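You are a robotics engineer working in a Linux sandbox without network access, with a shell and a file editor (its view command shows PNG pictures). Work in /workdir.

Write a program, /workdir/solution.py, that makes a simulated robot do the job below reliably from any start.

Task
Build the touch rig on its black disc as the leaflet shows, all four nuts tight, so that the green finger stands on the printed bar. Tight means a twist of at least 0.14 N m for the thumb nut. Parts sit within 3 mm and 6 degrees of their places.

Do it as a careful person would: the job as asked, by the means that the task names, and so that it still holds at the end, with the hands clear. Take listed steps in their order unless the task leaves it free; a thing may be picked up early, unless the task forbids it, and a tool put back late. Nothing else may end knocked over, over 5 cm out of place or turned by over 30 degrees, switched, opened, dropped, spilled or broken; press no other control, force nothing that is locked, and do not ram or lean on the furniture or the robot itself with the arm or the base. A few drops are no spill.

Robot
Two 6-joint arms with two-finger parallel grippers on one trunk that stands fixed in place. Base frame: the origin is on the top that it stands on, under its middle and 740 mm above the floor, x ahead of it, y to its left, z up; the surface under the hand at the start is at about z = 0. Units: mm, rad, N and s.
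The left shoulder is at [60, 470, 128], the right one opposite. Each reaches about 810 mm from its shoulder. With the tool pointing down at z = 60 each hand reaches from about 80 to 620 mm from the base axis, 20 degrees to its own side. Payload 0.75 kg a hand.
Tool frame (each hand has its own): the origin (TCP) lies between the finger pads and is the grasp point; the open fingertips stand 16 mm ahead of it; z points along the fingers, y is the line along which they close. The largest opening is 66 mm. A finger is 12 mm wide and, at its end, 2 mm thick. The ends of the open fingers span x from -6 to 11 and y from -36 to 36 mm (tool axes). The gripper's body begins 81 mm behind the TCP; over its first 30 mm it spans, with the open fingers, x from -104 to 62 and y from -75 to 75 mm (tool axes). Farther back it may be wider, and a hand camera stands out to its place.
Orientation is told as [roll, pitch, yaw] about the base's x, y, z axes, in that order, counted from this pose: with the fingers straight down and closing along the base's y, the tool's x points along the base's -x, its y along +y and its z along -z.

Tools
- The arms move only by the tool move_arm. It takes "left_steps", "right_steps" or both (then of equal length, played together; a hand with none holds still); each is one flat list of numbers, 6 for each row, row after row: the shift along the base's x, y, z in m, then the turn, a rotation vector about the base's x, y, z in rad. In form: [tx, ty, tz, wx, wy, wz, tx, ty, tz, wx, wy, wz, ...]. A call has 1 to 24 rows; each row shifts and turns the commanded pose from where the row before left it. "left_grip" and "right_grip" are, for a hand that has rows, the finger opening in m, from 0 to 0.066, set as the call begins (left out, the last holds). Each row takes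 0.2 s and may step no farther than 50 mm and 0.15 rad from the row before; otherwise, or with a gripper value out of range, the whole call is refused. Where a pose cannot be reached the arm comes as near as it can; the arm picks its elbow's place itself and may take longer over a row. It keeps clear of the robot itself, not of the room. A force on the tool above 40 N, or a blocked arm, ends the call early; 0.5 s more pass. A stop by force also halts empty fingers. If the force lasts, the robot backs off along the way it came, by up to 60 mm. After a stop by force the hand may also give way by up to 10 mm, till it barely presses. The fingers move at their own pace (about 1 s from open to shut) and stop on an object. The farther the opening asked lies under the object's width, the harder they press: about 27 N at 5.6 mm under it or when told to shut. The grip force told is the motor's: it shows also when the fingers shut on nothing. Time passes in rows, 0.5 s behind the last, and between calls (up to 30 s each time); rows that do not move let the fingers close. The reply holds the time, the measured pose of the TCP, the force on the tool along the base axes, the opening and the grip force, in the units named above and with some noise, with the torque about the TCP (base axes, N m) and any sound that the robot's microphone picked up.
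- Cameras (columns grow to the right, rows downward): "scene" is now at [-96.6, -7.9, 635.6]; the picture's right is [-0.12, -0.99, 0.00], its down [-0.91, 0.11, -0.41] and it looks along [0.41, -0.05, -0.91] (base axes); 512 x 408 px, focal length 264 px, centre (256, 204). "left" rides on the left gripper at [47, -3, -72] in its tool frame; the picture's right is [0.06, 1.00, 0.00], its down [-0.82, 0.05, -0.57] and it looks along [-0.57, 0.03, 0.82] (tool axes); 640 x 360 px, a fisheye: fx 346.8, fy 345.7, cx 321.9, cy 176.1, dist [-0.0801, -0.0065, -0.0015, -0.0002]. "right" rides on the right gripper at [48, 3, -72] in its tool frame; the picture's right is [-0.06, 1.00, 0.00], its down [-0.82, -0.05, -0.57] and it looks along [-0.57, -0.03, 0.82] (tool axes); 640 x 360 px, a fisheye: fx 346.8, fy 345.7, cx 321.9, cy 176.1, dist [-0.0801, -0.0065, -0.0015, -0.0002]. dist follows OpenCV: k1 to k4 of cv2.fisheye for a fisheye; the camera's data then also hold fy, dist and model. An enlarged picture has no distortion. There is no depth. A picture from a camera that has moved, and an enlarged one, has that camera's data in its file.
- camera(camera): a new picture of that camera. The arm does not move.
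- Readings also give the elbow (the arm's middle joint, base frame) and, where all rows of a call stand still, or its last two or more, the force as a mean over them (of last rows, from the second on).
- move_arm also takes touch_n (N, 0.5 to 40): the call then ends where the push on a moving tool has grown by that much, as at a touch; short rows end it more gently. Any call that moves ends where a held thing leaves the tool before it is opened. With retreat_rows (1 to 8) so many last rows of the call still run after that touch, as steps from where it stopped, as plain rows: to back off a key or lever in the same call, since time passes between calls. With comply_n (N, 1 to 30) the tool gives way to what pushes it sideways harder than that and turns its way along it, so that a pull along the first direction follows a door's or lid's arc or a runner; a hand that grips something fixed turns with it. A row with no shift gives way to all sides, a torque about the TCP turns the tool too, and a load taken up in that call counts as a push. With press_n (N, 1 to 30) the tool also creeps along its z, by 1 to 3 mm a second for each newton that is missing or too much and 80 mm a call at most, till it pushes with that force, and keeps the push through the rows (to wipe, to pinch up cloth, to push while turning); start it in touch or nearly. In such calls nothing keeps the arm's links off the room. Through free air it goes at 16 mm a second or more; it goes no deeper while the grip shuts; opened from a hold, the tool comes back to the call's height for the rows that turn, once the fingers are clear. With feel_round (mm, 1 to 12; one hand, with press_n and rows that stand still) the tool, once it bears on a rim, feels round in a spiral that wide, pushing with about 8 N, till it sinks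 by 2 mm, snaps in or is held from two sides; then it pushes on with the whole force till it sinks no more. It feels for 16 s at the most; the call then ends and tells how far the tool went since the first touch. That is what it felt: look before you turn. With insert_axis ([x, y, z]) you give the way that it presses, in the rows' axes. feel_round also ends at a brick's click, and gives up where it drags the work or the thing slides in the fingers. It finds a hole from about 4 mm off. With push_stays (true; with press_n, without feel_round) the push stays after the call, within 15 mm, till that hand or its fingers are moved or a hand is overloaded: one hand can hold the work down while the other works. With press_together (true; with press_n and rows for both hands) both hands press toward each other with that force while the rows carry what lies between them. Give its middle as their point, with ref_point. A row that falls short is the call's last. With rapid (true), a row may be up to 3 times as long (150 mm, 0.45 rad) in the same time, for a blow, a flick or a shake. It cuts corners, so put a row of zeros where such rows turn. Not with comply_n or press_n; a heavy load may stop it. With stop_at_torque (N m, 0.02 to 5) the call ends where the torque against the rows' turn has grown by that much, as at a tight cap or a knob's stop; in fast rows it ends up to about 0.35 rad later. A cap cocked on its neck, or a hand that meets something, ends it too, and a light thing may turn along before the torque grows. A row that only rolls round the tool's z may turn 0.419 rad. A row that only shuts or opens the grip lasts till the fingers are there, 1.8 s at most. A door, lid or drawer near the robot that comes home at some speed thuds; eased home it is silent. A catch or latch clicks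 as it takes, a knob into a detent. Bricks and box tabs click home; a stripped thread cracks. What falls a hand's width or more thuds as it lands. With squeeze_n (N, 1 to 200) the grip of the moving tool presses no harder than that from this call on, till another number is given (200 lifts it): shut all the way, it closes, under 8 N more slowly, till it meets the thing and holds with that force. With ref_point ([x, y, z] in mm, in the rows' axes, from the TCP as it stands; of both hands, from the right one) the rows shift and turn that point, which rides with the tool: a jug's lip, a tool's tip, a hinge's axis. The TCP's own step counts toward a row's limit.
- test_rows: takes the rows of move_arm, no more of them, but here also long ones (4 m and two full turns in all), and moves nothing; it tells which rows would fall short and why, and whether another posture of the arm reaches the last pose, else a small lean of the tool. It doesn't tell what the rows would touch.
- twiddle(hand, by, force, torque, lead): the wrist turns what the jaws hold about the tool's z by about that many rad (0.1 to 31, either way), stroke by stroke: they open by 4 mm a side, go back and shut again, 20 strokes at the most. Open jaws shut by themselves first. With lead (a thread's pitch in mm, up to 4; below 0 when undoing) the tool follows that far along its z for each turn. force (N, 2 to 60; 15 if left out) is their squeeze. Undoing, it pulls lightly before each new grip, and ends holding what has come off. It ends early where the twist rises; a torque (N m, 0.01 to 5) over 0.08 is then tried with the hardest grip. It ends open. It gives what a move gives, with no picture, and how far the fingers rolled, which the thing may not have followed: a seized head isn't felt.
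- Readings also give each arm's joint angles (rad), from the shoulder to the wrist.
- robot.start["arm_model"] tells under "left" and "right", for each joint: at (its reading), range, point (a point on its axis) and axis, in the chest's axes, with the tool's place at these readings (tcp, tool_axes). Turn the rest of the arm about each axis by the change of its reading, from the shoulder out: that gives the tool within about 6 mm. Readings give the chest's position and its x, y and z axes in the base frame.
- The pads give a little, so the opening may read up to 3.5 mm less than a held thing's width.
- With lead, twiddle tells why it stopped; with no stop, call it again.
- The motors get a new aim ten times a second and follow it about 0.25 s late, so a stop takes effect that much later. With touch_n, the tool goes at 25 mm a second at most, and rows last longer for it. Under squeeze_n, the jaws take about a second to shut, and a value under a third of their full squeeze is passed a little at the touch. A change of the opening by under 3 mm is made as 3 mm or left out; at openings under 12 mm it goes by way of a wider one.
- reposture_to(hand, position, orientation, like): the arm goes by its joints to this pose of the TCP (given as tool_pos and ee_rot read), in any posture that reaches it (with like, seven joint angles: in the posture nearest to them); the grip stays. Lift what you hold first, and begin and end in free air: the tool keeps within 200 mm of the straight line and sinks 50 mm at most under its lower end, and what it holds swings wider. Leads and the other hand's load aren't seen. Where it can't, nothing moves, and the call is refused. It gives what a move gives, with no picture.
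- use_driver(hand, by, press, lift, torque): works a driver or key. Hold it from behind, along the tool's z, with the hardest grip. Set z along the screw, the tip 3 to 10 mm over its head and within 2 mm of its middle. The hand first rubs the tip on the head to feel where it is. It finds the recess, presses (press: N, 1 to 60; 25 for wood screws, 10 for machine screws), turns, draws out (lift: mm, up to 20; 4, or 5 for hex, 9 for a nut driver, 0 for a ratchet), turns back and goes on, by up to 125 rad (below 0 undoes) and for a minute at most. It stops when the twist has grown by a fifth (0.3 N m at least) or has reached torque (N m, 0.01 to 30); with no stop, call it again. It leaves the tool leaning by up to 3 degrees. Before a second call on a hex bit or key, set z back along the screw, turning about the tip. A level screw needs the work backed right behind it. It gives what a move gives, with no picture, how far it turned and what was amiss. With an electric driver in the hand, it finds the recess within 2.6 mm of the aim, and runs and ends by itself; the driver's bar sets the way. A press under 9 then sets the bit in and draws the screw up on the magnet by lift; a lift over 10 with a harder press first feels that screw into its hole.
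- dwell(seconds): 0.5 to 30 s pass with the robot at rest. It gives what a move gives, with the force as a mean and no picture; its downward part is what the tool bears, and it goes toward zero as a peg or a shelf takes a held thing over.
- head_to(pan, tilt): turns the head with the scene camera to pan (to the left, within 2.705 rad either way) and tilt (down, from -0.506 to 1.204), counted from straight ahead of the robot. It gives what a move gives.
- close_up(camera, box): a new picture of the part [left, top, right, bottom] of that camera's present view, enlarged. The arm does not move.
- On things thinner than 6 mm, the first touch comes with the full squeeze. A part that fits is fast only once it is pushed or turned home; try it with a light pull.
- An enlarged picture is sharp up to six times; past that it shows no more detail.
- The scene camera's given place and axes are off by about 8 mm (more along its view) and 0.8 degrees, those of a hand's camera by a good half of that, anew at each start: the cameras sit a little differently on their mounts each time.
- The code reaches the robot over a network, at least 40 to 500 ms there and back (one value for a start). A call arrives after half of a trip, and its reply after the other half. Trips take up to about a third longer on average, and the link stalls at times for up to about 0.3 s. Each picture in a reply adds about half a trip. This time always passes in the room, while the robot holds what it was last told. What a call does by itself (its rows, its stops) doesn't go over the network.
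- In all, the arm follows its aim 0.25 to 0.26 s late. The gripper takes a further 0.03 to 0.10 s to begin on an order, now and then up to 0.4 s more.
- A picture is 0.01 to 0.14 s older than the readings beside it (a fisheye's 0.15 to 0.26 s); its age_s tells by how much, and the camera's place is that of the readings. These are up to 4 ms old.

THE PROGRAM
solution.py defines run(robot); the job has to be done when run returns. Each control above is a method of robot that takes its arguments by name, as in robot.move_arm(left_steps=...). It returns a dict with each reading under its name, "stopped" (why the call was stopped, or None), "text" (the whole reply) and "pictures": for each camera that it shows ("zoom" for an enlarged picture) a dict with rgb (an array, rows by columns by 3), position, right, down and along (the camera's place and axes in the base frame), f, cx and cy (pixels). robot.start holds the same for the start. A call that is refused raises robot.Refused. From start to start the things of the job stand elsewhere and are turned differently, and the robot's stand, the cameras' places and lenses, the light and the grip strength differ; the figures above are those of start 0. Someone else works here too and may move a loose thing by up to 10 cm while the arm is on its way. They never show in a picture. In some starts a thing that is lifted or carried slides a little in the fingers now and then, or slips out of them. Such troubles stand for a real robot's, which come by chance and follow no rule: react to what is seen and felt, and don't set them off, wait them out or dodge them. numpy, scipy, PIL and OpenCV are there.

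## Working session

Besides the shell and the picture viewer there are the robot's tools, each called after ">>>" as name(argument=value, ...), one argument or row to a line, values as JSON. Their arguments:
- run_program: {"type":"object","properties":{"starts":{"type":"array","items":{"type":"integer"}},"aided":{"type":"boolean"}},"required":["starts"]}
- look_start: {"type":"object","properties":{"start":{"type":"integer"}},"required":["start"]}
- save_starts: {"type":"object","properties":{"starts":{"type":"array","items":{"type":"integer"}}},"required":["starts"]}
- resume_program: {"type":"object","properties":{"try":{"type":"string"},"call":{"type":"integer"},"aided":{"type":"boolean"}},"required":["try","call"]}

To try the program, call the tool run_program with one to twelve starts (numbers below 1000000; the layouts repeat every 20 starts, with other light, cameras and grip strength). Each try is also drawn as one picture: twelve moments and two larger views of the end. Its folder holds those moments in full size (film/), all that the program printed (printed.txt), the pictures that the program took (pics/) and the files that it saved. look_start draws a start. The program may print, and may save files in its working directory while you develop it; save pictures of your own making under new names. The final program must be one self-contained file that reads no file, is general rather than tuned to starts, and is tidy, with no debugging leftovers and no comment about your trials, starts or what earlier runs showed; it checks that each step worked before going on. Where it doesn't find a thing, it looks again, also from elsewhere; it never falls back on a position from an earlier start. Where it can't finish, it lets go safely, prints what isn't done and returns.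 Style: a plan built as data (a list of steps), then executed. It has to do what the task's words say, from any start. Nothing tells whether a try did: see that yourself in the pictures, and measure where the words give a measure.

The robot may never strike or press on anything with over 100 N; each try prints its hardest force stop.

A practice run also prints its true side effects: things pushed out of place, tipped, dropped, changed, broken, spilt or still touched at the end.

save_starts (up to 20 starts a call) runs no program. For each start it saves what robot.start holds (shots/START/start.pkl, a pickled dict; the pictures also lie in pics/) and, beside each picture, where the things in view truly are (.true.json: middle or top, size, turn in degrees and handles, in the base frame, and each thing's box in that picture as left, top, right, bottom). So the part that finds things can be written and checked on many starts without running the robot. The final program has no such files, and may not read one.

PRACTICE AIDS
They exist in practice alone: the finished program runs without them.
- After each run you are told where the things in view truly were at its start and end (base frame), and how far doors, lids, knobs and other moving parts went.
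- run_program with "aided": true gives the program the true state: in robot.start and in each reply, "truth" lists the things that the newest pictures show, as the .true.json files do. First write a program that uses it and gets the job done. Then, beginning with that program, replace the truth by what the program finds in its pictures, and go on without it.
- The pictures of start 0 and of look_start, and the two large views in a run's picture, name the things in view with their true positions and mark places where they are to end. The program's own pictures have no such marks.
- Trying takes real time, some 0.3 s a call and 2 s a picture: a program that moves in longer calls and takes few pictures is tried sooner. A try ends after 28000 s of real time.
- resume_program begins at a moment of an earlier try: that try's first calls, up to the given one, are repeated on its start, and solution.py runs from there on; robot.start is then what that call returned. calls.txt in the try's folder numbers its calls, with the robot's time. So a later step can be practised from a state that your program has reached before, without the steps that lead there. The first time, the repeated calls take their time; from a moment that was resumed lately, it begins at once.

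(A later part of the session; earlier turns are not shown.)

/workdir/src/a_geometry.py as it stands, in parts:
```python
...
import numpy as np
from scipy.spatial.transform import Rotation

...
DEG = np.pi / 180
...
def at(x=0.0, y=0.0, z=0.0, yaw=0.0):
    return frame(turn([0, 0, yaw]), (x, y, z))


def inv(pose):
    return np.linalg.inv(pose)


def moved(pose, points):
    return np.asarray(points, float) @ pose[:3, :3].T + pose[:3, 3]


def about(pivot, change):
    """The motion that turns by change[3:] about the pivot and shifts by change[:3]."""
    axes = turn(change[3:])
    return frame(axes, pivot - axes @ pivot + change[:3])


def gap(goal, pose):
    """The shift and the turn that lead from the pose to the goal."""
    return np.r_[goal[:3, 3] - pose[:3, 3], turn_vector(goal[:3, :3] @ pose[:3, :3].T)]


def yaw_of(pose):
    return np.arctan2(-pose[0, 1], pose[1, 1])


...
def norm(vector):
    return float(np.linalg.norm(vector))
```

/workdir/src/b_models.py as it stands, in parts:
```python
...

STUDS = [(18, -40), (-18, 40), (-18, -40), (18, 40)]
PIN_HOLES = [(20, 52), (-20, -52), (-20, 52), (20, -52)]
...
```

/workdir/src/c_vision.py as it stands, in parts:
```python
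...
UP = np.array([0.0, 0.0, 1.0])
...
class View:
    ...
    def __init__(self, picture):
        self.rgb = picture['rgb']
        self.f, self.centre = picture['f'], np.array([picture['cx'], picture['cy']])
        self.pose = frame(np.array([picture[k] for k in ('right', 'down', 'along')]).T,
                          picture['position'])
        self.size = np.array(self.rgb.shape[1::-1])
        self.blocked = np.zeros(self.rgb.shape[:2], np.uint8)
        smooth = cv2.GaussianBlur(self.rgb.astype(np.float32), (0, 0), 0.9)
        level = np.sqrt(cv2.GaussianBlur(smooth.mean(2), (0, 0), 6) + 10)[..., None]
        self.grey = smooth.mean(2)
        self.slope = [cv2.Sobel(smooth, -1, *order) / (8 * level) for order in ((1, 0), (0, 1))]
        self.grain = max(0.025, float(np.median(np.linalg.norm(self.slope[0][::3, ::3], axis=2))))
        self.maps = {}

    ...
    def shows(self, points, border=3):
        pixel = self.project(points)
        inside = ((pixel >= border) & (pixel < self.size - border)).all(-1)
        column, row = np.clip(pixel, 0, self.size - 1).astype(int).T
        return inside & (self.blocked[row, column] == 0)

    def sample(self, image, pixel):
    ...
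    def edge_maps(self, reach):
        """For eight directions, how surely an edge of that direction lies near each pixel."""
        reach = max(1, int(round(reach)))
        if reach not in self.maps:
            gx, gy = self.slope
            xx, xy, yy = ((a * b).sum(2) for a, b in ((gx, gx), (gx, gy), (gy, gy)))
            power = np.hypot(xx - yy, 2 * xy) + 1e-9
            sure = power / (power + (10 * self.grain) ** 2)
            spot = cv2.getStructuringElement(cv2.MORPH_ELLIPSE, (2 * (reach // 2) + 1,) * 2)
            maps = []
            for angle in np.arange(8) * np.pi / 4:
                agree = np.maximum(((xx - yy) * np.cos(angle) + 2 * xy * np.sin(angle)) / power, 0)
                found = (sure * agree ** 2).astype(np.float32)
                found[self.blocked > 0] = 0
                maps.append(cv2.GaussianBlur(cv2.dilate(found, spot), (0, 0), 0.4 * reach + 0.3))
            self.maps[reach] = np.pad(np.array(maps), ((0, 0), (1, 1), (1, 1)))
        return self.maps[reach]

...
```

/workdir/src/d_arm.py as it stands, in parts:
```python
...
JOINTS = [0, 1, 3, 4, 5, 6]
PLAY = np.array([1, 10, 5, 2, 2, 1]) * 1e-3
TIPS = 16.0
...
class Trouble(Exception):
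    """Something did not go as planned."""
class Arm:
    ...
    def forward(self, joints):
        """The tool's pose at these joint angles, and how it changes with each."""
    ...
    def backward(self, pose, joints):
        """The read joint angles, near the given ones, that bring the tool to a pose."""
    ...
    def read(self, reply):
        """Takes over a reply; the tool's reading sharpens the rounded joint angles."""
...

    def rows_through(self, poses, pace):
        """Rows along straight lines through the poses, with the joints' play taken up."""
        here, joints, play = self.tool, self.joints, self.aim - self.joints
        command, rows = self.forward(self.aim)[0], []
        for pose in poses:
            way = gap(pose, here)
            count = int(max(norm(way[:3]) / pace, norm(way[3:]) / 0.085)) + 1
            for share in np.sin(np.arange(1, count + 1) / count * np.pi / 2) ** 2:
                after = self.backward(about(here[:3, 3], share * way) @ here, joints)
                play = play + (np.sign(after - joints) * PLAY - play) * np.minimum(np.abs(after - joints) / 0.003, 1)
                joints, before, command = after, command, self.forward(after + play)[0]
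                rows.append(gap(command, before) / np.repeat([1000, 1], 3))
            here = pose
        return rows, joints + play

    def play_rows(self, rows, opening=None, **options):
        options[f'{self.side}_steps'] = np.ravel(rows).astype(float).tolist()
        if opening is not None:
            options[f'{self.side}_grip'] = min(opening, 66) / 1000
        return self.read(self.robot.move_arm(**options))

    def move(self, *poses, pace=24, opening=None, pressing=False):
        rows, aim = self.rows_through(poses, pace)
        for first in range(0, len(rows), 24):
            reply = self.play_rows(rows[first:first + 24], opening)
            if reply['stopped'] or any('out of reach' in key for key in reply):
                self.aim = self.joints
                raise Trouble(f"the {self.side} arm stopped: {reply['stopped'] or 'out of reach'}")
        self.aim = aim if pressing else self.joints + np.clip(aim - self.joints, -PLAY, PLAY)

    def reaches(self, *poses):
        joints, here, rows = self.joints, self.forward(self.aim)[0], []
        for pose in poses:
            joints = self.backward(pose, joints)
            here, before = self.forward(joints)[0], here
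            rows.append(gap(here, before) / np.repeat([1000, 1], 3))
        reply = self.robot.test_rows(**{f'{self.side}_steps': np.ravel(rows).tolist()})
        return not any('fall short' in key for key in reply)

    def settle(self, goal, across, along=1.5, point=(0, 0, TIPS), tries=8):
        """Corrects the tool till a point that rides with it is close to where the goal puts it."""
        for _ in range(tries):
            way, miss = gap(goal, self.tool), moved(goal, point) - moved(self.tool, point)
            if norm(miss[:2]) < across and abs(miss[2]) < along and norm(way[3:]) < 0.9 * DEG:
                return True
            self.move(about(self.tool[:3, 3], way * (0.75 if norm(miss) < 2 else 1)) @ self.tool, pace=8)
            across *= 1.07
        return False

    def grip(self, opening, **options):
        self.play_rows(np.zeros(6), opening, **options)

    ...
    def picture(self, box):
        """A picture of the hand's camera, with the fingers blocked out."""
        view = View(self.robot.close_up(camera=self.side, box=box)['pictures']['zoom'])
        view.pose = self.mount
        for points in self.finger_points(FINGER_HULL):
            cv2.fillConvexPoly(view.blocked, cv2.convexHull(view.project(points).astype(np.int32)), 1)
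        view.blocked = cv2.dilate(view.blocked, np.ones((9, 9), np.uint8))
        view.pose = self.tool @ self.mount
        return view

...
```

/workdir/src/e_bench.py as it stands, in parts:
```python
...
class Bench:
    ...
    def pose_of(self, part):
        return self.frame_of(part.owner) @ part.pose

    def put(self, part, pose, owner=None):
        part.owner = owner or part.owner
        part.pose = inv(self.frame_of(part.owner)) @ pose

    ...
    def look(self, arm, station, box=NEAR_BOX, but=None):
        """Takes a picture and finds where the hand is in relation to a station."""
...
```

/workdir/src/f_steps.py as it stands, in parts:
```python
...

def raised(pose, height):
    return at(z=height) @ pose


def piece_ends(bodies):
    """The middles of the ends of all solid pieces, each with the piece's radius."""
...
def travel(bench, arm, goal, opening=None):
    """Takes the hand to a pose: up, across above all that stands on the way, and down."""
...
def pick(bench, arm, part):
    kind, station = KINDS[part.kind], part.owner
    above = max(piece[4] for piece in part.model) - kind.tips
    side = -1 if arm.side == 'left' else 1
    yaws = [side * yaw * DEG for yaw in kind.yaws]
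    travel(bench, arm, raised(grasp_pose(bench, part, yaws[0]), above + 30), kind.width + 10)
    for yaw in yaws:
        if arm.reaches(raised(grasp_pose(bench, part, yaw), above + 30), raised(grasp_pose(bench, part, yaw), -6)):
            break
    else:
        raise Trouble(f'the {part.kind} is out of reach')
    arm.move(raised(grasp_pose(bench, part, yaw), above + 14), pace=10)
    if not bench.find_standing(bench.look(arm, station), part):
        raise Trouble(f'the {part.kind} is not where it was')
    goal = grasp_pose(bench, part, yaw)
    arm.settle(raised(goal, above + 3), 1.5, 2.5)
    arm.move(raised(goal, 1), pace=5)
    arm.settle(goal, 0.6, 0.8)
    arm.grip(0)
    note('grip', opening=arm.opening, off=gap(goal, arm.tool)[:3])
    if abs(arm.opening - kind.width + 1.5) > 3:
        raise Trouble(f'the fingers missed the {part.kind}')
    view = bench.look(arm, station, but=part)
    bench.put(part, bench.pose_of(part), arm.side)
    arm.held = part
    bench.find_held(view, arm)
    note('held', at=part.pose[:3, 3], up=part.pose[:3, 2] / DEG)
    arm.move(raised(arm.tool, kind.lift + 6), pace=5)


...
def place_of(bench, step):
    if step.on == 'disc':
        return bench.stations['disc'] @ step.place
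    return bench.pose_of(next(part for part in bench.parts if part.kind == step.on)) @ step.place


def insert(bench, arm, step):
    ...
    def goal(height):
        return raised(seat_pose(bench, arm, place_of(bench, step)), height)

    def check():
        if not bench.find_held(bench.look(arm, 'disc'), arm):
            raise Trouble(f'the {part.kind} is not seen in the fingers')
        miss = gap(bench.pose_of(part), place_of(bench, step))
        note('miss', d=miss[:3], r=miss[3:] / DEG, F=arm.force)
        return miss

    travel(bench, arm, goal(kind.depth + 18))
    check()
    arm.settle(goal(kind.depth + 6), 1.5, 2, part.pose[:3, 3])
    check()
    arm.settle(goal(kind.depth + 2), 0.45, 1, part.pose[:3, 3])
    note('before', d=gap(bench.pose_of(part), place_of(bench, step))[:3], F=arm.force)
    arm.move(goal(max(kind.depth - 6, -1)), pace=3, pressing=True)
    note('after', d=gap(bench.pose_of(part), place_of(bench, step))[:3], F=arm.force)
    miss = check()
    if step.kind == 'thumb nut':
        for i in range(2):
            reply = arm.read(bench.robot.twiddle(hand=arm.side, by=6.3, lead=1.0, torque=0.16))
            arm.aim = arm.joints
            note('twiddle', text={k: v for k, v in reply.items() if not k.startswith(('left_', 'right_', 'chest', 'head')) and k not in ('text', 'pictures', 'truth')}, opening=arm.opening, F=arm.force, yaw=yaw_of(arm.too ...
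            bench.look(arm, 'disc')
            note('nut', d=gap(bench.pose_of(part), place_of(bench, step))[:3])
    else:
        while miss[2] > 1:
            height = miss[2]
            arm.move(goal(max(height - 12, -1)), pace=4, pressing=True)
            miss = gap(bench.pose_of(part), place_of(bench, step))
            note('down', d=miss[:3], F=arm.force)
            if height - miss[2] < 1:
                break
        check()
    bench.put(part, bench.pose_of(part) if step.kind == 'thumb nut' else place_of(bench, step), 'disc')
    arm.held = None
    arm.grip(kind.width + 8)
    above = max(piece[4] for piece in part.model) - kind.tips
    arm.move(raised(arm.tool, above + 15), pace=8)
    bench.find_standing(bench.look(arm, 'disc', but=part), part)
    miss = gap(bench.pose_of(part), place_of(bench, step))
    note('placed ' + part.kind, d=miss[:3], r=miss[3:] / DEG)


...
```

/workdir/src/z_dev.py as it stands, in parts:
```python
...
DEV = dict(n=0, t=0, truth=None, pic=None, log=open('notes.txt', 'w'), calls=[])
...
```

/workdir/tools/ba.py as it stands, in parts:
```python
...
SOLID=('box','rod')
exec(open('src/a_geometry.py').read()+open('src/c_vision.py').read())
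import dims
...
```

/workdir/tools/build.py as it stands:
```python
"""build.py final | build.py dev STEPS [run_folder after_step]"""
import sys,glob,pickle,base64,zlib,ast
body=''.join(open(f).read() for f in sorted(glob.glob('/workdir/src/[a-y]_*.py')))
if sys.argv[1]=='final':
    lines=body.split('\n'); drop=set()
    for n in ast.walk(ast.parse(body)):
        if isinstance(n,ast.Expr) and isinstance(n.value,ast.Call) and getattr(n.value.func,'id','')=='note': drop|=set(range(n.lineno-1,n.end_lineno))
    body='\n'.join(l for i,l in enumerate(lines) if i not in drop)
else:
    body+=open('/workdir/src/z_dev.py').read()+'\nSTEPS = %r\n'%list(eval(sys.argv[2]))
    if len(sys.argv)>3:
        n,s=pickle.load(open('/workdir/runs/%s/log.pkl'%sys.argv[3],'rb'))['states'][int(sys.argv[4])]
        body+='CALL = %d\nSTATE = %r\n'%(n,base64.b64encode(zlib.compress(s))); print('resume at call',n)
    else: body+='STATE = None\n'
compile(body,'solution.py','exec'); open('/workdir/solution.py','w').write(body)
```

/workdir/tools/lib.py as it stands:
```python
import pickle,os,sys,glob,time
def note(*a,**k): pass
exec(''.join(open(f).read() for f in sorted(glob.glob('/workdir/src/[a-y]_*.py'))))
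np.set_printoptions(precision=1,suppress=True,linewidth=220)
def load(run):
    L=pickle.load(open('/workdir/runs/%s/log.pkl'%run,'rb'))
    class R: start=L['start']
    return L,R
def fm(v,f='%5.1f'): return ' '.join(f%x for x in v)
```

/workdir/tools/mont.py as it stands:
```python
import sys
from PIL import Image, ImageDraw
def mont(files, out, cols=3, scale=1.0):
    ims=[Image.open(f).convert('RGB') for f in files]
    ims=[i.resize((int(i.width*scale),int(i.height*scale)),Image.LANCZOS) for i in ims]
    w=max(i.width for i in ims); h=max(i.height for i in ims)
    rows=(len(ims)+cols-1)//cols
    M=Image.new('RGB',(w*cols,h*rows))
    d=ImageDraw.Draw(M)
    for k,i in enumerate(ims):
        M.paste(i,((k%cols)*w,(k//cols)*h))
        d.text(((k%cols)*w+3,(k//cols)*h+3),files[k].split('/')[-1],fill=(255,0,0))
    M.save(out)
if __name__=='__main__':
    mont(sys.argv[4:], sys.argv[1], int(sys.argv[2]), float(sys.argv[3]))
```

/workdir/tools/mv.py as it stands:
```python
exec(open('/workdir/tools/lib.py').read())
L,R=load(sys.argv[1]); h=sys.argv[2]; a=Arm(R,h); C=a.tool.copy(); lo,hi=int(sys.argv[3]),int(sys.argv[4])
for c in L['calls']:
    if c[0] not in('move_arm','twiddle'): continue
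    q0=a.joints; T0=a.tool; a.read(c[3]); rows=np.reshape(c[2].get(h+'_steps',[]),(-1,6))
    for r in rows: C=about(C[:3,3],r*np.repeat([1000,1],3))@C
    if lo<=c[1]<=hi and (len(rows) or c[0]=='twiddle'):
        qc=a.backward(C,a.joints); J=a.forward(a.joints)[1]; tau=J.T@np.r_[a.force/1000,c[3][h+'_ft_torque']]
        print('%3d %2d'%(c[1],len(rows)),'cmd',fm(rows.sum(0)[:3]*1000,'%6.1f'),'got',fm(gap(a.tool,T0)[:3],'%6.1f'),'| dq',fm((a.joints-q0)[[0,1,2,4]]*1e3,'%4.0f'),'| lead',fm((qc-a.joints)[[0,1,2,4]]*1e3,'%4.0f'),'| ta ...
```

```bash
cd /workdir && python3 - <<'EOF'
import re
def sub(f,a,b,n=1):
    s=open(f).read(); assert a in s,(f,a); open(f,'w').write(s.replace(a,b))
V='src/c_vision.py'; A='src/d_arm.py'; S='src/f_steps.py'; M='src/b_models.py'
sub(V,"                found[self.blocked > 0] = 0\n","")
sub(V,"        self.blocked = np.zeros(self.rgb.shape[:2], np.uint8)\n","        self.blocked = np.zeros(self.rgb.shape[:2], np.uint8)\n        self.mount, self.opening = np.eye(4), 0.0\n")
sub(V,"        return inside & (self.blocked[row, column] == 0)\n","        between_fingers = np.abs(moved(self.mount @ inv(self.pose), points)[:, 1]) < self.opening / 2 + 1\n        return inside & (between_fingers | (self.blocked[row, column] == 0))\n")
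sub(A,"        view.pose = self.tool @ self.mount\n","        view.pose, view.mount, view.opening = self.tool @ self.mount, self.mount, self.opening\n")
sub(A,"PLAY = np.array([1, 10, 5, 2, 2, 1])","PLAY = np.array([1.5, 15, 8, 2, 2, 1])")
s=open(A).read()
a=s.index("    def rows_through"); b=s.index("    def reaches")
s=s[:a]+'''    def rows_through(self, poses, pace):
        """Rows along straight lines through the poses, with the joints' play taken up."""
        here, joints, play = self.tool, self.joints, np.clip(self.aim - self.joints, -PLAY, PLAY)
        command, rows = self.forward(self.aim)[0], []
        for pose in poses:
            way = gap(pose, here)
            count = int(max(norm(way[:3]) / pace, norm(way[3:]) / 0.07)) + 1
            for share in np.sin(np.arange(1, count + 1) / count * np.pi / 2) ** 2:
                after = self.backward(about(here[:3, 3], share * way) @ here, joints)
                taken = np.minimum(np.abs(after - joints) / 0.003, 1)
                play = play + (np.sign(after - joints) * PLAY - play) * taken
                joints, before, command = after, command, self.forward(after + play)[0]
                rows.append(gap(command, before) / np.repeat([1000, 1], 3))
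            here = pose
        return rows, joints, play

    def play_rows(self, rows, opening=None, **options):
        options[f'{self.side}_steps'] = np.ravel(rows).astype(float).tolist()
        if opening is not None:
            options[f'{self.side}_grip'] = min(opening, 66) / 1000
        return self.read(self.robot.move_arm(**options))

    def move(self, *poses, pace=22, opening=None, pressing=False):
        before = self.joints
        rows, joints, play = self.rows_through(poses, pace)
        for first in range(0, len(rows), 24):
            reply = self.play_rows(rows[first:first + 24], opening)
            if reply['stopped'] or any('out of reach' in key for key in reply):
                self.aim = self.joints
                raise Trouble(f"the {self.side} arm stopped: {reply['stopped'] or 'out of reach'}")
        lead = joints + play - self.joints
        if not pressing:
            lead = np.where(np.abs(self.joints - before) > 0.003, play, np.clip(lead, -PLAY, PLAY))
        self.aim = self.joints + lead

'''+s[b:]
a=s.index("    def settle"); b=s.index("    def grip")
s=s[:a]+'''    def nudge(self, goal, point, gain=1.0, pressing=False):
        """A short move of a point of the tool, if possible without turning shoulder or elbow back."""
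        tool, rates = self.forward(self.joints + self.offsets)
        rates[:3] += np.cross(rates[3:].T, tool[:3, :3] @ point).T
        way = gap(goal @ at(*point), tool @ at(*point)) * [gain, gain, 1, gain, gain, gain]
        lead = (self.aim - self.joints) / PLAY
        low, high = np.full(6, -1.0), np.full(6, 1.0)
        for joint in (1, 2):
            low[joint], high[joint] = -1e-6 - (lead[joint] < -0.5), 1e-6 + (lead[joint] > 0.5)
        weight = np.array([1, 1, 0.3, 25, 25, 25])
        change = lsq_linear(rates * weight[:, None], way * weight, (low, high), method='bvls').x
        left = way - rates @ change
        if norm(left[3:]) > 0.8 * DEG or abs(left[2]) > 1.5:
            change = np.linalg.lstsq(rates, way, rcond=None)[0]
        self.move(self.forward(self.joints + self.offsets + change)[0], pace=6, pressing=pressing)

    def miss(self, goal, point):
        return moved(self.tool, point) - moved(goal, point)

    def sink(self, goal, point, across=9.0, tries=7):
        """Brings a point of the tool down to where the goal puts it, and within so much sideways."""
        for _ in range(tries):
            miss = self.miss(goal, point)
            if norm(miss[:2]) < across and miss[2] < 1.2 and norm(gap(goal, self.tool)[3:]) < 1.2 * DEG:
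                return
            rest = min(miss[2], 0) if miss[2] < 5 else 0.15 * miss[2]
            self.nudge(raised(goal, max(rest, -1.5)), point, 0.75 if norm(miss[:2]) < 1.5 else 0.9)
            across *= 1.08

'''+s[b:]
open(A,'w').write(s)
sub('src/a_geometry.py',"from scipy.spatial","from scipy.optimize import lsq_linear\nfrom scipy.spatial")
sub(S,'''def raised(pose, height):
    return at(z=height) @ pose


''','')
sub('src/a_geometry.py','def inv(pose)','''def raised(pose, height):
    return at(z=height) @ pose


def inv(pose)''')
sub(S,'''    arm.settle(raised(goal, above + 3), 1.5, 2.5)
    arm.move(raised(goal, 1), pace=5)
    arm.settle(goal, 0.6, 0.8)
''','''    arm.sink(raised(goal, above + 3), TIPS * UP, 2)
    arm.sink(goal, TIPS * UP, 0.7)
''')
sub(S,"arm.settle(goal(kind.depth + 6), 1.5, 2, part.pose[:3, 3])","arm.sink(goal(kind.depth + 7), part.pose[:3, 3], 2)")
sub(S,"arm.settle(goal(kind.depth + 2), 0.45, 1, part.pose[:3, 3])","arm.sink(goal(kind.depth + 2), part.pose[:3, 3], 0.45)")
sub(S,"travel(bench, arm, goal(kind.depth + 18))","travel(bench, arm, goal(kind.depth + 22))")
sub(S,"arm.move(goal(max(kind.depth - 6, -1)), pace=3, pressing=True)","arm.nudge(goal(max(kind.depth - 6, 0)), part.pose[:3, 3], 0.5, pressing=True)")
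s=open(S).read()
a=s.index("    if step.kind == 'thumb nut':\n        for i"); b=s.index("    bench.put(part, bench.pose_of(part) if")
s=s[:a]+'''    while miss[2] > 1.2:
        height = miss[2]
        arm.nudge(goal(max(height - (5 if step.kind == 'thumb nut' else 12), 0)), part.pose[:3, 3], 0.5, pressing=True)
        miss = gap(bench.pose_of(part), place_of(bench, step))
        note('down', d=miss[:3], F=arm.force)
        if height - miss[2] < 1:
            break
    check()
    if step.kind == 'thumb nut':
        for i in range(3):
            reply = arm.read(bench.robot.twiddle(hand=arm.side, by=9, lead=1.0, torque=0.16))
            arm.aim = arm.joints
            note('twiddle', text={k: v for k, v in reply.items() if not k.startswith(('left_', 'right_', 'chest', 'head')) and k not in ('text', 'pictures', 'truth')}, opening=arm.opening, F=arm.force, yaw=yaw_of(arm.tool) / DEG)
            bench.look(arm, 'disc')
            note('nut', d=gap(bench.pose_of(part), place_of(bench, step))[:3], truth=[t for t in DEV['truth'] if t['name'] == 'thumb nut' and t['centre'][2] > 20])
'''+s[b:]
s=s.replace("arm.grip(kind.width + 8)","arm.grip(kind.width + 14)")
open(S,'w').write(s)
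sub(M,"STUDS = [(18, -40), (-18, 40), (-18, -40), (18, 40)]","STUDS = [(-18, 40), (18, -40), (18, 40), (-18, -40)]")
EOF
python3 tools/build.py dev "range(6)"
```

```text
(no output)
```

>>> run_program(
  starts=[1,2,3],
  aided=true,
)

```text
start 1: the program ran to its end; ended at 105 s after 81 calls; force stops 0; side effects: fr spacer1 is still touched; fr spacer1 does not stay where it was left; picture: runs/015_start1/film.png
truly, at the start (base frame, mm): rig base disc middle [176.0, -11.0, 23.0], turned -83.0 degrees; spacer middle [26.0, 295.0, 13.0], turned -87.0 degrees; spacer middle [29.0, 249.0, 13.0], turned -87.0 degrees; spacer middle [32.0, 203.0, 13.0], turned -87.0 degrees; spacer middle [34.0, 157.0, 13.0], turned -87.0 degrees; lower plate middle [152.0, 261.0, 18.0], turned -87.0 degrees; load cell middle [158.0, 165.0, 25.0], turned -87.0 degrees; upper plate middle [52.0, -245.0, 18.0], turned -91.0 degrees; printed bar middle [132.0, -246.0, 21.0], turned -91.0 degrees; locating pin middle [198.0, -197.0, 22.0], turned -91.0 degrees; locating pin middle [198.0, -235.0, 22.0], turned -91.0 degrees; collared post middle [194.0, -369.0, 67.0], turned -91.0 degrees; finger arm middle [58.0, -356.0, 17.0], turned -91.0 degrees; test finger middle [140.0, -356.0, 40.0], turned -91.0 degrees; thumb nut middle [76.0, 298.0, 14.0], turned -87.0 degrees; thumb nut middle [79.0, 252.0, 14.0], turned -87.0 degrees
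truly, at the end (base frame, mm): rig base disc middle [176.0, -11.0, 23.0], turned -83.0 degrees; spacer middle [26.0, 295.0, 13.0], turned -87.0 degrees; spacer middle [184.0, 32.0, 67.0], turned -84.0 degrees; spacer middle [198.0, -50.0, 30.0], turned -84.0 degrees; lower plate middle [152.0, 261.0, 18.0], turned -87.0 degrees; load cell middle [158.0, 165.0, 25.0], turned -87.0 degrees; upper plate middle [52.0, -245.0, 18.0], turned -91.0 degrees; printed bar middle [132.0, -246.0, 21.0], turned -91.0 degrees; locating pin middle [198.0, -197.0, 22.0], turned -91.0 degrees; locating pin middle [198.0, -235.0, 22.0], turned -91.0 degrees; locating pin middle [197.0, -273.0, 22.0], turned -91.0 degrees; locating pin middle [197.0, -311.0, 22.0], turned -91.0 degrees; collared post middle [194.0, -369.0, 67.0], turned -91.0 degrees; finger arm middle [58.0, -356.0, 17.0], turned -91.0 degrees; test finger middle [140.0, -356.0, 40.0], turned -91.0 degrees; thumb nut middle [76.0, 298.0, 14.0], turned -87.0 degrees
FAILED 81 Trouble('the disc is not where it was')
done [0, 1] calls 81 cpu 12

start 2: the program ran to its end; ended at 162 s after 139 calls; force stops 0; side effects: fr lower is still touched; picture: runs/015_start2/film.png
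truly, at the start (base frame, mm): rig base disc middle [197.0, -33.0, 23.0], turned -84.0 degrees; spacer middle [89.0, 279.0, 13.0], turned -87.0 degrees; spacer middle [91.0, 233.0, 13.0], turned -87.0 degrees; spacer middle [93.0, 187.0, 13.0], turned -87.0 degrees; spacer middle [95.0, 141.0, 13.0], turned -87.0 degrees; lower plate middle [215.0, 244.0, 18.0], turned -87.0 degrees; load cell middle [219.0, 148.0, 25.0], turned -87.0 degrees; upper plate middle [72.0, -242.0, 18.0], turned -90.0 degrees; printed bar middle [152.0, -242.0, 21.0], turned -90.0 degrees; locating pin middle [218.0, -192.0, 22.0], turned -90.0 degrees; locating pin middle [218.0, -230.0, 22.0], turned -90.0 degrees; locating pin middle [218.0, -268.0, 22.0], turned -90.0 degrees; locating pin middle [218.0, -306.0, 22.0], turned -90.0 degrees; collared post middle [216.0, -364.0, 67.0], turned -90.0 degrees; finger arm middle [80.0, -352.0, 17.0], turned -90.0 degrees; test finger middle [162.0, -352.0, 40.0], turned -90.0 degrees
truly, at the end (base frame, mm): rig base disc middle [197.0, -33.0, 23.0], turned -84.0 degrees; spacer middle [184.0, -74.0, 16.0], turned -94.0 degrees; spacer middle [219.0, -71.0, 16.0], turned -85.0 degrees; lower plate middle [214.0, 244.0, 18.0], turned -87.0 degrees; load cell middle [219.0, 148.0, 25.0], turned -87.0 degrees; upper plate middle [72.0, -242.0, 18.0], turned -90.0 degrees; printed bar middle [152.0, -242.0, 21.0], turned -90.0 degrees; locating pin middle [218.0, -192.0, 22.0], turned -90.0 degrees; locating pin middle [218.0, -230.0, 22.0], turned -90.0 degrees; locating pin middle [218.0, -268.0, 22.0], turned -90.0 degrees; locating pin middle [218.0, -306.0, 22.0], turned -90.0 degrees; collared post middle [216.0, -364.0, 67.0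], turned -90.0 degrees; finger arm middle [80.0, -352.0, 17.0], turned -90.0 degrees; test finger middle [162.0, -352.0, 40.0], turned -90.0 degrees; thumb nut middle [139.0, 281.0, 14.0], turned -87.0 degrees; thumb nut middle [141.0, 235.0, 14.0], turned -87.0 degrees
FAILED 139 Trouble('the tray A is not where it was')
done [0, 1, 2, 3] calls 139 cpu 16

start 3: the program ran to its end; ended at 310 s after 180 calls; force stops 0; side effects: none; picture: runs/015_start3/film.png
truly, at the start (base frame, mm): rig base disc middle [212.0, -18.0, 23.0], turned -76.0 degrees; spacer middle [55.0, 295.0, 13.0], turned -93.0 degrees; spacer middle [53.0, 249.0, 13.0], turned -93.0 degrees; spacer middle [48.0, 157.0, 13.0], turned -93.0 degrees; lower plate middle [177.0, 248.0, 18.0], turned -93.0 degrees; load cell middle [172.0, 152.0, 25.0], turned -93.0 degrees; upper plate middle [52.0, -244.0, 18.0], turned -91.0 degrees; printed bar middle [132.0, -245.0, 21.0], turned -91.0 degrees; locating pin middle [199.0, -196.0, 22.0], turned -91.0 degrees; locating pin middle [199.0, -234.0, 22.0], turned -91.0 degrees; locating pin middle [198.0, -272.0, 22.0], turned -91.0 degrees; locating pin middle [197.0, -310.0, 22.0], turned -91.0 degrees; collared post middle [194.0, -368.0, 67.0], turned -91.0 degrees; finger arm middle [59.0, -354.0, 17.0], turned -91.0 degrees; test finger middle [141.0, -356.0, 40.0], turned -91.0 degrees; thumb nut middle [105.0, 293.0, 14.0], turned -93.0 degrees
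truly, at the end (base frame, mm): rig base disc middle [212.0, -18.0, 23.0], turned -76.0 degrees; spacer middle [220.0, 25.0, 16.0], turned -77.0 degrees; lower plate middle [212.0, -19.0, 25.0], turned -76.0 degrees; load cell middle [175.0, 152.0, 25.0], turned -92.0 degrees; upper plate middle [52.0, -244.0, 18.0], turned -91.0 degrees; printed bar middle [132.0, -245.0, 21.0], turned -91.0 degrees; locating pin middle [199.0, -196.0, 22.0], turned -91.0 degrees; locating pin middle [199.0, -234.0, 22.0], turned -91.0 degrees; locating pin middle [198.0, -272.0, 22.0], turned -91.0 degrees; locating pin middle [197.0, -310.0, 22.0], turned -91.0 degrees; collared post middle [194.0, -368.0, 67.0], turned -91.0 degrees; finger arm middle [59.0, -354.0, 17.0], turned -91.0 degrees; test finger middle [141.0, -356.0, 40.0], turned -91.0 degrees; thumb nut middle [105.0, 291.0, 14.0], turned -92.0 degrees; thumb nut middle [104.0, 245.0, 14.0], turned -92.0 degrees; thumb nut middle [103.0, 199.0, 14.0], turned -92.0 degrees
done [0, 1, 2, 3, 4, 5] calls 180 cpu 22
```

```bash
cd /workdir; sed -n '/STEP 4/,$p' runs/015_start3/notes.txt | cut -c1-420; echo; sed -n '/STEP 1/,$p' runs/015_start1/notes.txt | grep -v "^ " | cut -c1-130; tail -n 18 runs/015_start2/notes.txt | grep -v "^ "
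```

```text
117 155s STEP 4 lower plate cpu=15.63
122 165s look tray A support=0.92 n=1 d=[-1.08 -0.70 -0.20] r=[0.44 1.04 0.02] sd=[0.08 0.08 0.09]
122 165s match lower plate support=0.99 d=[0.00 0.00 0.01] r=[-0.00 -0.00 0.00]
127 171s grip opening=57.10 off=[0.14 0.13 0.77]
128 171s look tray A support=0.96 n=1 d=[-0.46 0.21 0.63] r=[-0.06 -0.00 0.05] sd=[0.47 0.85 0.39]
128 171s match lower plate support=1.00 d=[-0.18 -0.33 0.17] r=[-0.12 0.01 -0.07]
128 171s held at=[2.12 0.05 13.7] up=[-0.08 -0.06 -57.3]
131 178s look disc support=0.90 n=1 d=[2.07 0.02 1.39] r=[-0.33 -0.03 0.34] sd=[0.20 0.16 0.09]
131 178s match lower plate support=1.00 d=[0.11 -0.01 -0.05] r=[-0.04 0.22 -0.03]
131 178s miss d=[2.68 2.00 37.8] r=[1.29 -0.14 0.61] F=[-2.00 7.3 0.80]
134 180s look disc support=0.86 n=1 d=[-0.20 0.15 -0.11] r=[0.02 -0.13 -0.03] sd=[0.18 0.14 0.12]
134 180s match lower plate support=0.98 d=[0.02 0.01 -0.01] r=[-0.01 -0.02 0.00]
134 180s miss d=[-0.62 0.57 29.1] r=[0.55 0.05 -0.03] F=[1.60 -5.5 3.7]
138 185s before d=[-0.21 -0.03 24.6] F=[-0.90 1.40 0.60]
139 186s after d=[-0.03 0.91 18.9] F=[0.40 -5.8 4.7]
140 186s look disc support=0.87 n=1 d=[-0.15 -0.02 -0.11] r=[0.04 0.05 0.01] sd=[0.11 0.08 0.06]
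140 186s match lower plate support=1.00 d=[-0.06 -0.00 0.05] r=[-0.01 0.00 -0.01]
140 186s miss d=[-0.19 0.85 18.7] r=[0.07 0.06 0.03] F=[0.40 -5.8 4.7]
141 188s down d=[-0.06 0.27 9.0] F=[1.50 -3.9 3.7]
142 189s down d=[0.01 0.43 2.70] F=[-1.00 2.80 2.30]
143 190s down d=[0.22 -0.48 1.89] F=[-0.50 -0.50 3.2]
144 190s look disc support=0.85 n=1 d=[0.15 0.04 0.21] r=[-0.05 -0.00 -0.07] sd=[0.03 0.03 0.05]
144 190s match lower plate support=1.00 d=[-0.03 0.01 -0.01] r=[0.09 -0.16 0.01]
144 190s miss d=[0.38 -0.47 2.10] r=[0.15 0.20 0.07] F=[-0.50 -0.50 3.2]
147 193s look disc support=0.87 n=1 d=[-0.08 -0.07 0.16] r=[0.01 -0.07 0.04] sd=[0.05 0.04 0.05]
147 193s match lower plate support=1.00 d=[0.38 -0.23 -0.02] r=[-0.00 0.00 0.11]
147 193s placed lower plate d=[0.38 -0.23 -0.02] r=[-0.00 0.00 0.11]
147 193s STEP 5 thumb nut cpu=18.45
151 201s look tray A support=0.83 n=1 d=[-1.09 0.40 -0.26] r=[-0.88 -0.50 -0.28] sd=[0.13 0.21 0.31]
151 201s match thumb nut support=0.99 d=[0.02 -0.03 -0.00] r=[0.00 -0.00 0.00]
157 208s grip opening=18.80 off=[0.03 0.01 1.32]
158 208s look tray A support=0.79 n=1 d=[-0.35 -0.34 0.59] r=[-0.03 0.30 0.05] sd=[0.24 0.31 0.27]
158 208s match thumb nut support=0.94 d=[-0.15 -0.30 -0.11] r=[0.03 -0.31 0.00]
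158 208s held at=[-0.52 0.09 18.5] up=[0.59 -0.18 -57.3]
161 213s look disc support=0.97 n=1 d=[1.69 0.76 -1.56] r=[0.39 -0.54 -0.02] sd=[0.12 0.18 0.09]
161 213s match thumb nut support=0.79 d=[0.01 -0.02 0.05] r=[0.05 0.17 -0.00]
161 213s miss d=[1.06 1.59 35.2] r=[0.72 -0.24 0.07] F=[0.10 -3.0 4.7]
163 215s look disc support=0.93 n=1 d=[0.03 0.13 0.03] r=[-0.01 -0.01 0.04] sd=[0.09 0.14 0.08]
163 215s match thumb nut support=0.82 d=[-0.02 0.00 0.03] r=[0.04 0.04 -0.00]
163 215s miss d=[0.70 -0.23 25.4] r=[0.16 -0.05 0.30] F=[0.50 -4.9 5.1]
165 218s before d=[0.22 0.14 18.9] F=[0.60 -2.70 4.8]
166 219s after d=[0.08 0.65 12.3] F=[0.30 -2.60 4.2]
167 219s look disc support=0.97 n=1 d=[0.01 0.02 -0.19] r=[-0.02 0.05 0.02] sd=[0.06 0.10 0.07]
167 219s match thumb nut support=0.78 d=[-0.01 -0.01 0.00] r=[0.05 -0.04 -0.00]
167 219s miss d=[0.09 0.64 12.1] r=[-0.12 -0.01 -0.03] F=[0.30 -2.60 4.2]
168 221s down d=[0.29 0.51 7.9] F=[0.20 -0.30 5.0]
169 222s down d=[0.30 -0.12 4.9] F=[0.90 -1.40 10.7]
170 223s down d=[0.27 -0.03 4.9] F=[1.40 -2.20 14.9]
171 223s look disc support=0.95 n=1 d=[0.07 0.08 0.29] r=[0.00 -0.05 -0.05] sd=[0.05 0.08 0.07]
171 223s match thumb nut support=0.78 d=[0.03 -0.00 -0.05] r=[0.03 -0.24 -0.00]
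171 223s miss d=[0.37 0.05 5.2] r=[0.08 -0.25 -0.06] F=[1.40 -2.20 14.9]
172 254s twiddle text={'stopped': 'the arm has no room for the strokes', 'time_s': 253.7, 'fingers rolled': 4.835, 'strokes': 5} opening=18.00 F=[-1.20 1.30 -0.40] yaw=131.36
173 254s look disc support=0.88 n=1 d=[1.08 -0.64 -0.06] r=[1.23 -0.13 0.04] sd=[0.05 0.09 0.07]
173 254s nut d=[-0.81 1.06 4.5] truth=[]
174 277s twiddle text={'stopped': 'the arm has no room for the strokes', 'time_s': 277.4, 'fingers rolled': 0.244, 'strokes': 3} opening=18.90 F=[-0.20 1.10 0.40] yaw=105.94
175 277s look disc support=0.84 n=1 d=[-0.36 -0.18 0.05] r=[-0.31 -0.25 -0.05] sd=[0.06 0.09 0.07]
175 277s nut d=[-0.27 1.36 5.1] truth=[]
176 306s twiddle text={'stopped': 'the arm has no room for the strokes', 'time_s': 306.4, 'fingers rolled': 0.035, 'strokes': 3} opening=18.00 F=[2.30 -5.1 0.70] yaw=114.94
177 306s look disc support=0.86 n=1 d=[0.22 0.18 -0.05] r=[0.06 -0.00 0.01] sd=[0.06 0.09 0.07]
177 306s nut d=[-0.55 1.56 6.4] truth=[]
180 310s look disc support=0.88 n=1 d=[-0.26 -0.27 -0.04] r=[0.08 0.07 -0.08] sd=[0.09 0.11 0.07]
180 310s match thumb nut support=0.84 d=[0.87 -1.64 -0.00] r=[-0.00 0.00 0.00]
180 310s placed thumb nut d=[0.32 -0.08 6.4] r=[1.43 -2.90 102.9]

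37 52s STEP 1 spacer cpu=7.84
41 57s look tray A support=0.94 n=1 d=[0.02 0.62 0.83] r=[-0.52 0.60 -0.10] sd=[0.11 0.12 0.11]
41 57s match spacer support=0.98 d=[-0.02 -0.02 0.00] r=[0.00 -0.00 -0.00]
45 62s grip opening=13.80 off=[-0.30 -1.17 0.99]
46 62s look tray A support=0.95 n=1 d=[-0.10 -0.17 -0.57] r=[-0.15 0.20 0.01] sd=[0.07 0.12 0.19]
46 62s match spacer support=0.95 d=[-0.22 0.91 -0.03] r=[-0.03 -0.54 -0.00]
46 62s held at=[2.01 -0.09 17.4] up=[0.35 0.11 -57.3]
49 68s look disc support=0.91 n=1 d=[-0.73 0.05 -0.43] r=[0.56 -0.55 0.31] sd=[0.09 0.08 0.07]
49 68s match spacer support=0.96 d=[0.07 0.02 -0.11] r=[0.01 -0.27 0.00]
49 68s miss d=[-2.45 1.12 48.0] r=[1.09 -0.25 0.59] F=[-1.70 4.7 1.40]
52 71s look disc support=0.97 n=1 d=[-0.19 -0.16 -0.20] r=[-0.01 0.02 -0.02] sd=[0.08 0.07 0.07]
52 71s match spacer support=0.95 d=[0.07 -0.00 -0.09] r=[-0.02 0.11 -0.00]
52 71s miss d=[-0.53 -0.89 41.1] r=[0.30 0.27 -0.14] F=[0.00 -0.20 3.9]
59 78s before d=[-0.28 0.32 31.4] F=[8.4 -24.6 1.20]
60 78s after d=[-0.25 0.25 31.0] F=[3.4 -10.6 -2.60]
61 78s look disc support=0.99 n=1 d=[0.05 0.23 0.16] r=[0.02 -0.01 0.03] sd=[0.06 0.06 0.06]
61 78s match spacer support=0.98 d=[0.04 -0.01 -0.08] r=[0.01 0.09 -0.00]
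61 78s miss d=[-0.23 0.47 31.2] r=[0.21 0.03 -0.19] F=[3.4 -10.6 -2.60]
62 80s down d=[-0.10 0.52 21.1] F=[6.6 -20.8 0.80]
63 81s down d=[-0.21 0.17 14.0] F=[-1.30 8.0 2.50]
64 82s down d=[0.08 -0.96 13.0] F=[2.90 -10.5 13.7]
65 84s down d=[0.27 -1.04 13.0] F=[-0.40 2.20 9.4]
66 84s look disc support=0.95 n=1 d=[0.01 -0.00 -0.40] r=[0.03 0.08 0.05] sd=[0.03 0.03 0.05]
66 84s match spacer support=0.97 d=[0.08 0.04 0.02] r=[-0.02 0.15 -0.00]
66 84s miss d=[0.15 -1.00 12.6] r=[-1.26 -0.20 -0.12] F=[-0.40 2.20 9.4]
69 87s look disc support=0.90 n=1 d=[-0.07 0.50 -0.89] r=[0.05 -0.02 -0.01] sd=[0.06 0.05 0.05]
69 87s match spacer support=0.72 d=[0.31 -0.64 0.00] r=[0.00 -0.00 -0.00]
69 87s placed spacer d=[0.31 -0.64 0.00] r=[0.00 -0.00 -0.00]
69 87s STEP 2 spacer cpu=10.36
73 94s look tray A support=0.94 n=1 d=[-0.17 -0.20 0.49] r=[-0.07 0.23 0.17] sd=[0.09 0.16 0.15]
73 94s match spacer support=0.94 d=[-0.08 -0.01 0.00] r=[0.00 -0.00 -0.00]
77 99s grip opening=13.80 off=[0.37 -0.92 0.89]
78 99s look tray A support=0.95 n=1 d=[-0.04 0.14 -0.08] r=[-0.43 0.30 -0.06] sd=[0.07 0.12 0.20]
78 99s match spacer support=0.98 d=[-0.14 0.94 -0.00] r=[-0.01 -0.49 0.00]
78 99s held at=[1.40 -0.05 17.9] up=[0.55 -0.00 -57.3]
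81 105s look disc support=0.48 n=5 d=[-0.51 -0.03 0.49] r=[0.22 -0.14 0.05] sd=[0.11 0.10 0.08]
81 105s FAILED Traceback (most recent call last):
<run_path>.Trouble: the disc is not where it was

128 147s STEP 4 lower plate cpu=15.65
133 156s look tray A support=0.96 n=1 d=[-0.57 0.52 -0.61] r=[-0.32 -0.09 0.23] sd=[0.07 0.07 0.08]
133 156s match lower plate support=1.00 d=[-0.00 0.01 0.00] r=[-0.00 -0.00 -0.02]
138 162s grip opening=57.30 off=[0.58 0.19 1.60]
139 162s look tray A support=0.00 n=2 d=[0.00 0.00 0.00] r=[-0.00 -0.00 -0.00] sd=[1.28 1.27 1.28]
139 162s FAILED Traceback (most recent call last):
<run_path>.Trouble: the tray A is not where it was
```

```bash
cd /workdir && python3 - <<'EOF'
exec(open('tools/lib.py').read())
L,R=load('015_start3')
for c in L['calls']:
    if c[0] in('move_arm','twiddle') and c[1]>=168: r=c[3]; print(c[1],c[0],r['left_joint angles'],r['left_tool_pos'],r['left_ee_rot'],r['left_ft_torque'],r['left_grip_force'])
    if c[0]=='close_up' and c[1]>170: print(c[3].keys(), [t for t in c[3].get('truth',[]) if t['name']=='thumb nut'][:1])
EOF
python3 tools/mv.py 015_start1 left 47 70 | cut -c1-140
python3 tools/mont.py /tmp/m.png 4 0.6 runs/015_start3/o0{122,134,144,171,173,177,180}.jpg runs/015_start1/o00{66,69,81}.jpg runs/015_start2/o0139.jpg
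```

```text
168 move_arm [1.3, 0.503, 0.0, 1.438, -0.024, 1.237, 1.621] [189.7, 19.4, 54.1] [0.035, -0.026, 0.312] [0.36, 0.04, -0.02] 33.1
169 move_arm [1.3, 0.508, 0.0, 1.44, -0.024, 1.23, 1.621] [189.7, 18.7, 51.1] [0.035, -0.026, 0.312] [0.35, 0.05, 0.03] 33.3
170 move_arm [1.3, 0.508, 0.0, 1.442, -0.024, 1.23, 1.621] [189.7, 18.7, 51.1] [0.035, -0.026, 0.312] [0.45, 0.1, 0.02] 33.0
dict_keys(['stopped', '1.45 times; it has an f, cx and cy of its own', 'truth']) [{'name': 'thumb nut', 'centre': [105.0, 291.0, 14.0], 'size': [20.0, 20.0, 13.0], 'yaw': -92.0, 'tilt': 0, 'foot_top_z': [7.0, 20.0]}]
172 twiddle [1.302, 0.511, 0.0, 1.438, -0.023, 1.239, -2.578] [188.4, 19.6, 50.5] [-0.042, -0.028, 2.396] [-0.19, -0.04, 0.06] 14.7
dict_keys(['stopped', '1.45 times; it has an f, cx and cy of its own', 'truth']) [{'name': 'thumb nut', 'centre': [105.0, 291.0, 14.0], 'size': [20.0, 20.0, 13.0], 'yaw': -92.0, 'tilt': 0, 'foot_top_z': [7.0, 20.0]}]
174 twiddle [1.306, 0.511, 0.0, 1.435, -0.033, 1.243, -3.016] [188.9, 20.0, 51.1] [-0.037, -0.046, 1.953] [-0.22, 0.02, 0.32] 13.1
dict_keys(['stopped', '1.45 times; it has an f, cx and cy of its own', 'truth']) [{'name': 'thumb nut', 'centre': [105.0, 291.0, 14.0], 'size': [20.0, 20.0, 13.0], 'yaw': -92.0, 'tilt': 0, 'foot_top_z': [7.0, 20.0]}]
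176 twiddle [1.312, 0.511, 0.0, 1.429, -0.047, 1.253, -2.847] [188.3, 19.8, 52.4] [-0.057, -0.038, 2.112] [0.15, 0.16, 0.09] 12.9
dict_keys(['stopped', '1.45 times; it has an f, cx and cy of its own', 'truth']) [{'name': 'thumb nut', 'centre': [105.0, 291.0, 14.0], 'size': [20.0, 20.0, 13.0], 'yaw': -92.0, 'tilt': 0, 'foot_top_z': [7.0, 20.0]}]
178 move_arm [1.312, 0.511, 0.0, 1.429, -0.047, 1.253, -2.85] [188.3, 19.9, 52.4] [-0.058, -0.038, 2.106] [-0.14, -0.02, 0.02] 0.0
179 move_arm [1.312, 0.492, 0.0, 1.396, -0.047, 1.314, -2.855] [188.4, 20.9, 71.3] [-0.059, -0.047, 2.105] [-0.37, 0.0, -0.01] 0.0
dict_keys(['stopped', '1.45 times; it has an f, cx and cy of its own', 'truth']) [{'name': 'thumb nut', 'centre': [105.0, 291.0, 14.0], 'size': [20.0, 20.0, 13.0], 'yaw': -92.0, 'tilt': 0, 'foot_top_z': [7.0, 20.0]}]
 47  4 cmd   -0.8   -8.0   26.7 got   -0.5   -0.6   15.1 | dq   -1  -42  -18   53 | lead  -13    8  -12  -17 | tau   0.1   2.2   2.1  -0.3
 48 17 cmd  164.6 -247.6   30.6 got  162.6 -253.1   37.1 | dq -350  802 -1373  590 | lead   -6   28  -31   17 | tau   0.2  -0.5   0.8   1.0
 50  1 cmd    2.2   -0.8   -4.3 got    1.3   -0.9   -2.9 | dq   -4    4    3  -11 | lead   -8   24  -19    3 | tau   0.2  -3.1  -2.7  -0.7
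 51  1 cmd    0.9   -0.0   -2.2 got    1.0   -0.7   -4.0 | dq   -3    0   13  -20 | lead   -8   24  -24   13 | tau   0.0  -2.0  -1.1   0.1
 53  1 cmd    0.9    0.9   -3.1 got    1.2   -0.3   -1.2 | dq   -2    1    1   -5 | lead   -6   22  -15    8 | tau  -0.3  -2.6  -2.3  -0.6
 54  1 cmd   -0.7    0.8   -1.8 got    0.7    1.2   -2.4 | dq    0    0    7   -4 | lead   -5   21  -15    9 | tau  -0.7  -3.0  -2.7  -0.8
 55  1 cmd   -1.5   -0.0    0.0 got   -0.4   -0.1   -0.4 | dq   -0    1   -0    0 | lead   -3   20  -15   10 | tau  -0.0  -2.2  -1.3   0.0
 56  1 cmd   -0.8    0.0   -0.0 got   -0.3    0.9   -1.2 | dq   -0   -0    5   -2 | lead   -2   21  -20   13 | tau  -0.2  -3.0  -2.8  -0.8
 57  1 cmd   -0.4   -1.4   -0.1 got   -0.5   -0.1   -0.9 | dq    1    2    0   -0 | lead   -2   19  -20    7 | tau  -0.0  -0.3   1.5   1.6
 58  1 cmd    0.2   -2.1   15.1 got   -0.7   -1.6   -0.2 | dq    1    0    0   -7 | lead   -2  -14  -11    3 | tau  -0.5   1.7   0.8  -0.3
 59  1 cmd    0.6    0.8    1.7 got    0.1    1.1   -3.3 | dq    1   -1   13  -11 | lead   -3  -22  -14    8 | tau  -0.8  -2.0  -6.5  -4.8
 60  1 cmd    0.1   -0.1   -1.5 got    0.0    0.0   -0.5 | dq   -0   -4    8   -9 | lead   -4  -20  -14    6 | tau  -0.2   0.7  -2.0  -2.1
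 62  2 cmd   -0.1    0.6  -13.2 got    0.1    0.3  -10.2 | dq    1   -1   37  -46 | lead   -5  -18   -7    1 | tau  -0.3  -1.8  -5.7  -4.0
 63  2 cmd   -0.4    2.2  -23.7 got   -0.1   -0.2   -7.2 | dq   -0    2   21  -29 | lead   -5   17  -15    9 | tau  -0.5  -0.7   1.4   1.5
 64  2 cmd    0.7   -2.1   -5.0 got    0.3   -1.0   -1.0 | dq    0    2    1   -7 | lead   -5   25  -15    0 | tau   0.0  -7.7  -6.4  -1.6
 65  2 cmd    0.1   -0.7   -0.8 got    0.2    0.0   -0.0 | dq   -0   -5    8   -9 | lead   -5   31  -23    5 | tau  -0.1  -4.8  -2.1   0.5
 67  1 cmd    0.0    0.0    0.0 got   -0.3    0.2   -4.0 | dq   -1    8   -1   -0 | lead   -4   22  -22    6 | tau   0.5  -0.9   0.6   1.2
 68  4 cmd    1.0   -3.6   49.9 got    0.2   -2.0   22.4 | dq    1  -12  -55   67 | lead   -5  -32  -17    8 | tau   0.1   3.8   2.6   0.3
 70 19 cmd -170.4  307.4  -10.4 got -165.9  302.0   23.4 | dq  377 -1068 1398 -339 | lead   -3   36   16  -34 | tau  -0.1  -1.1  -1.2   0.4
```

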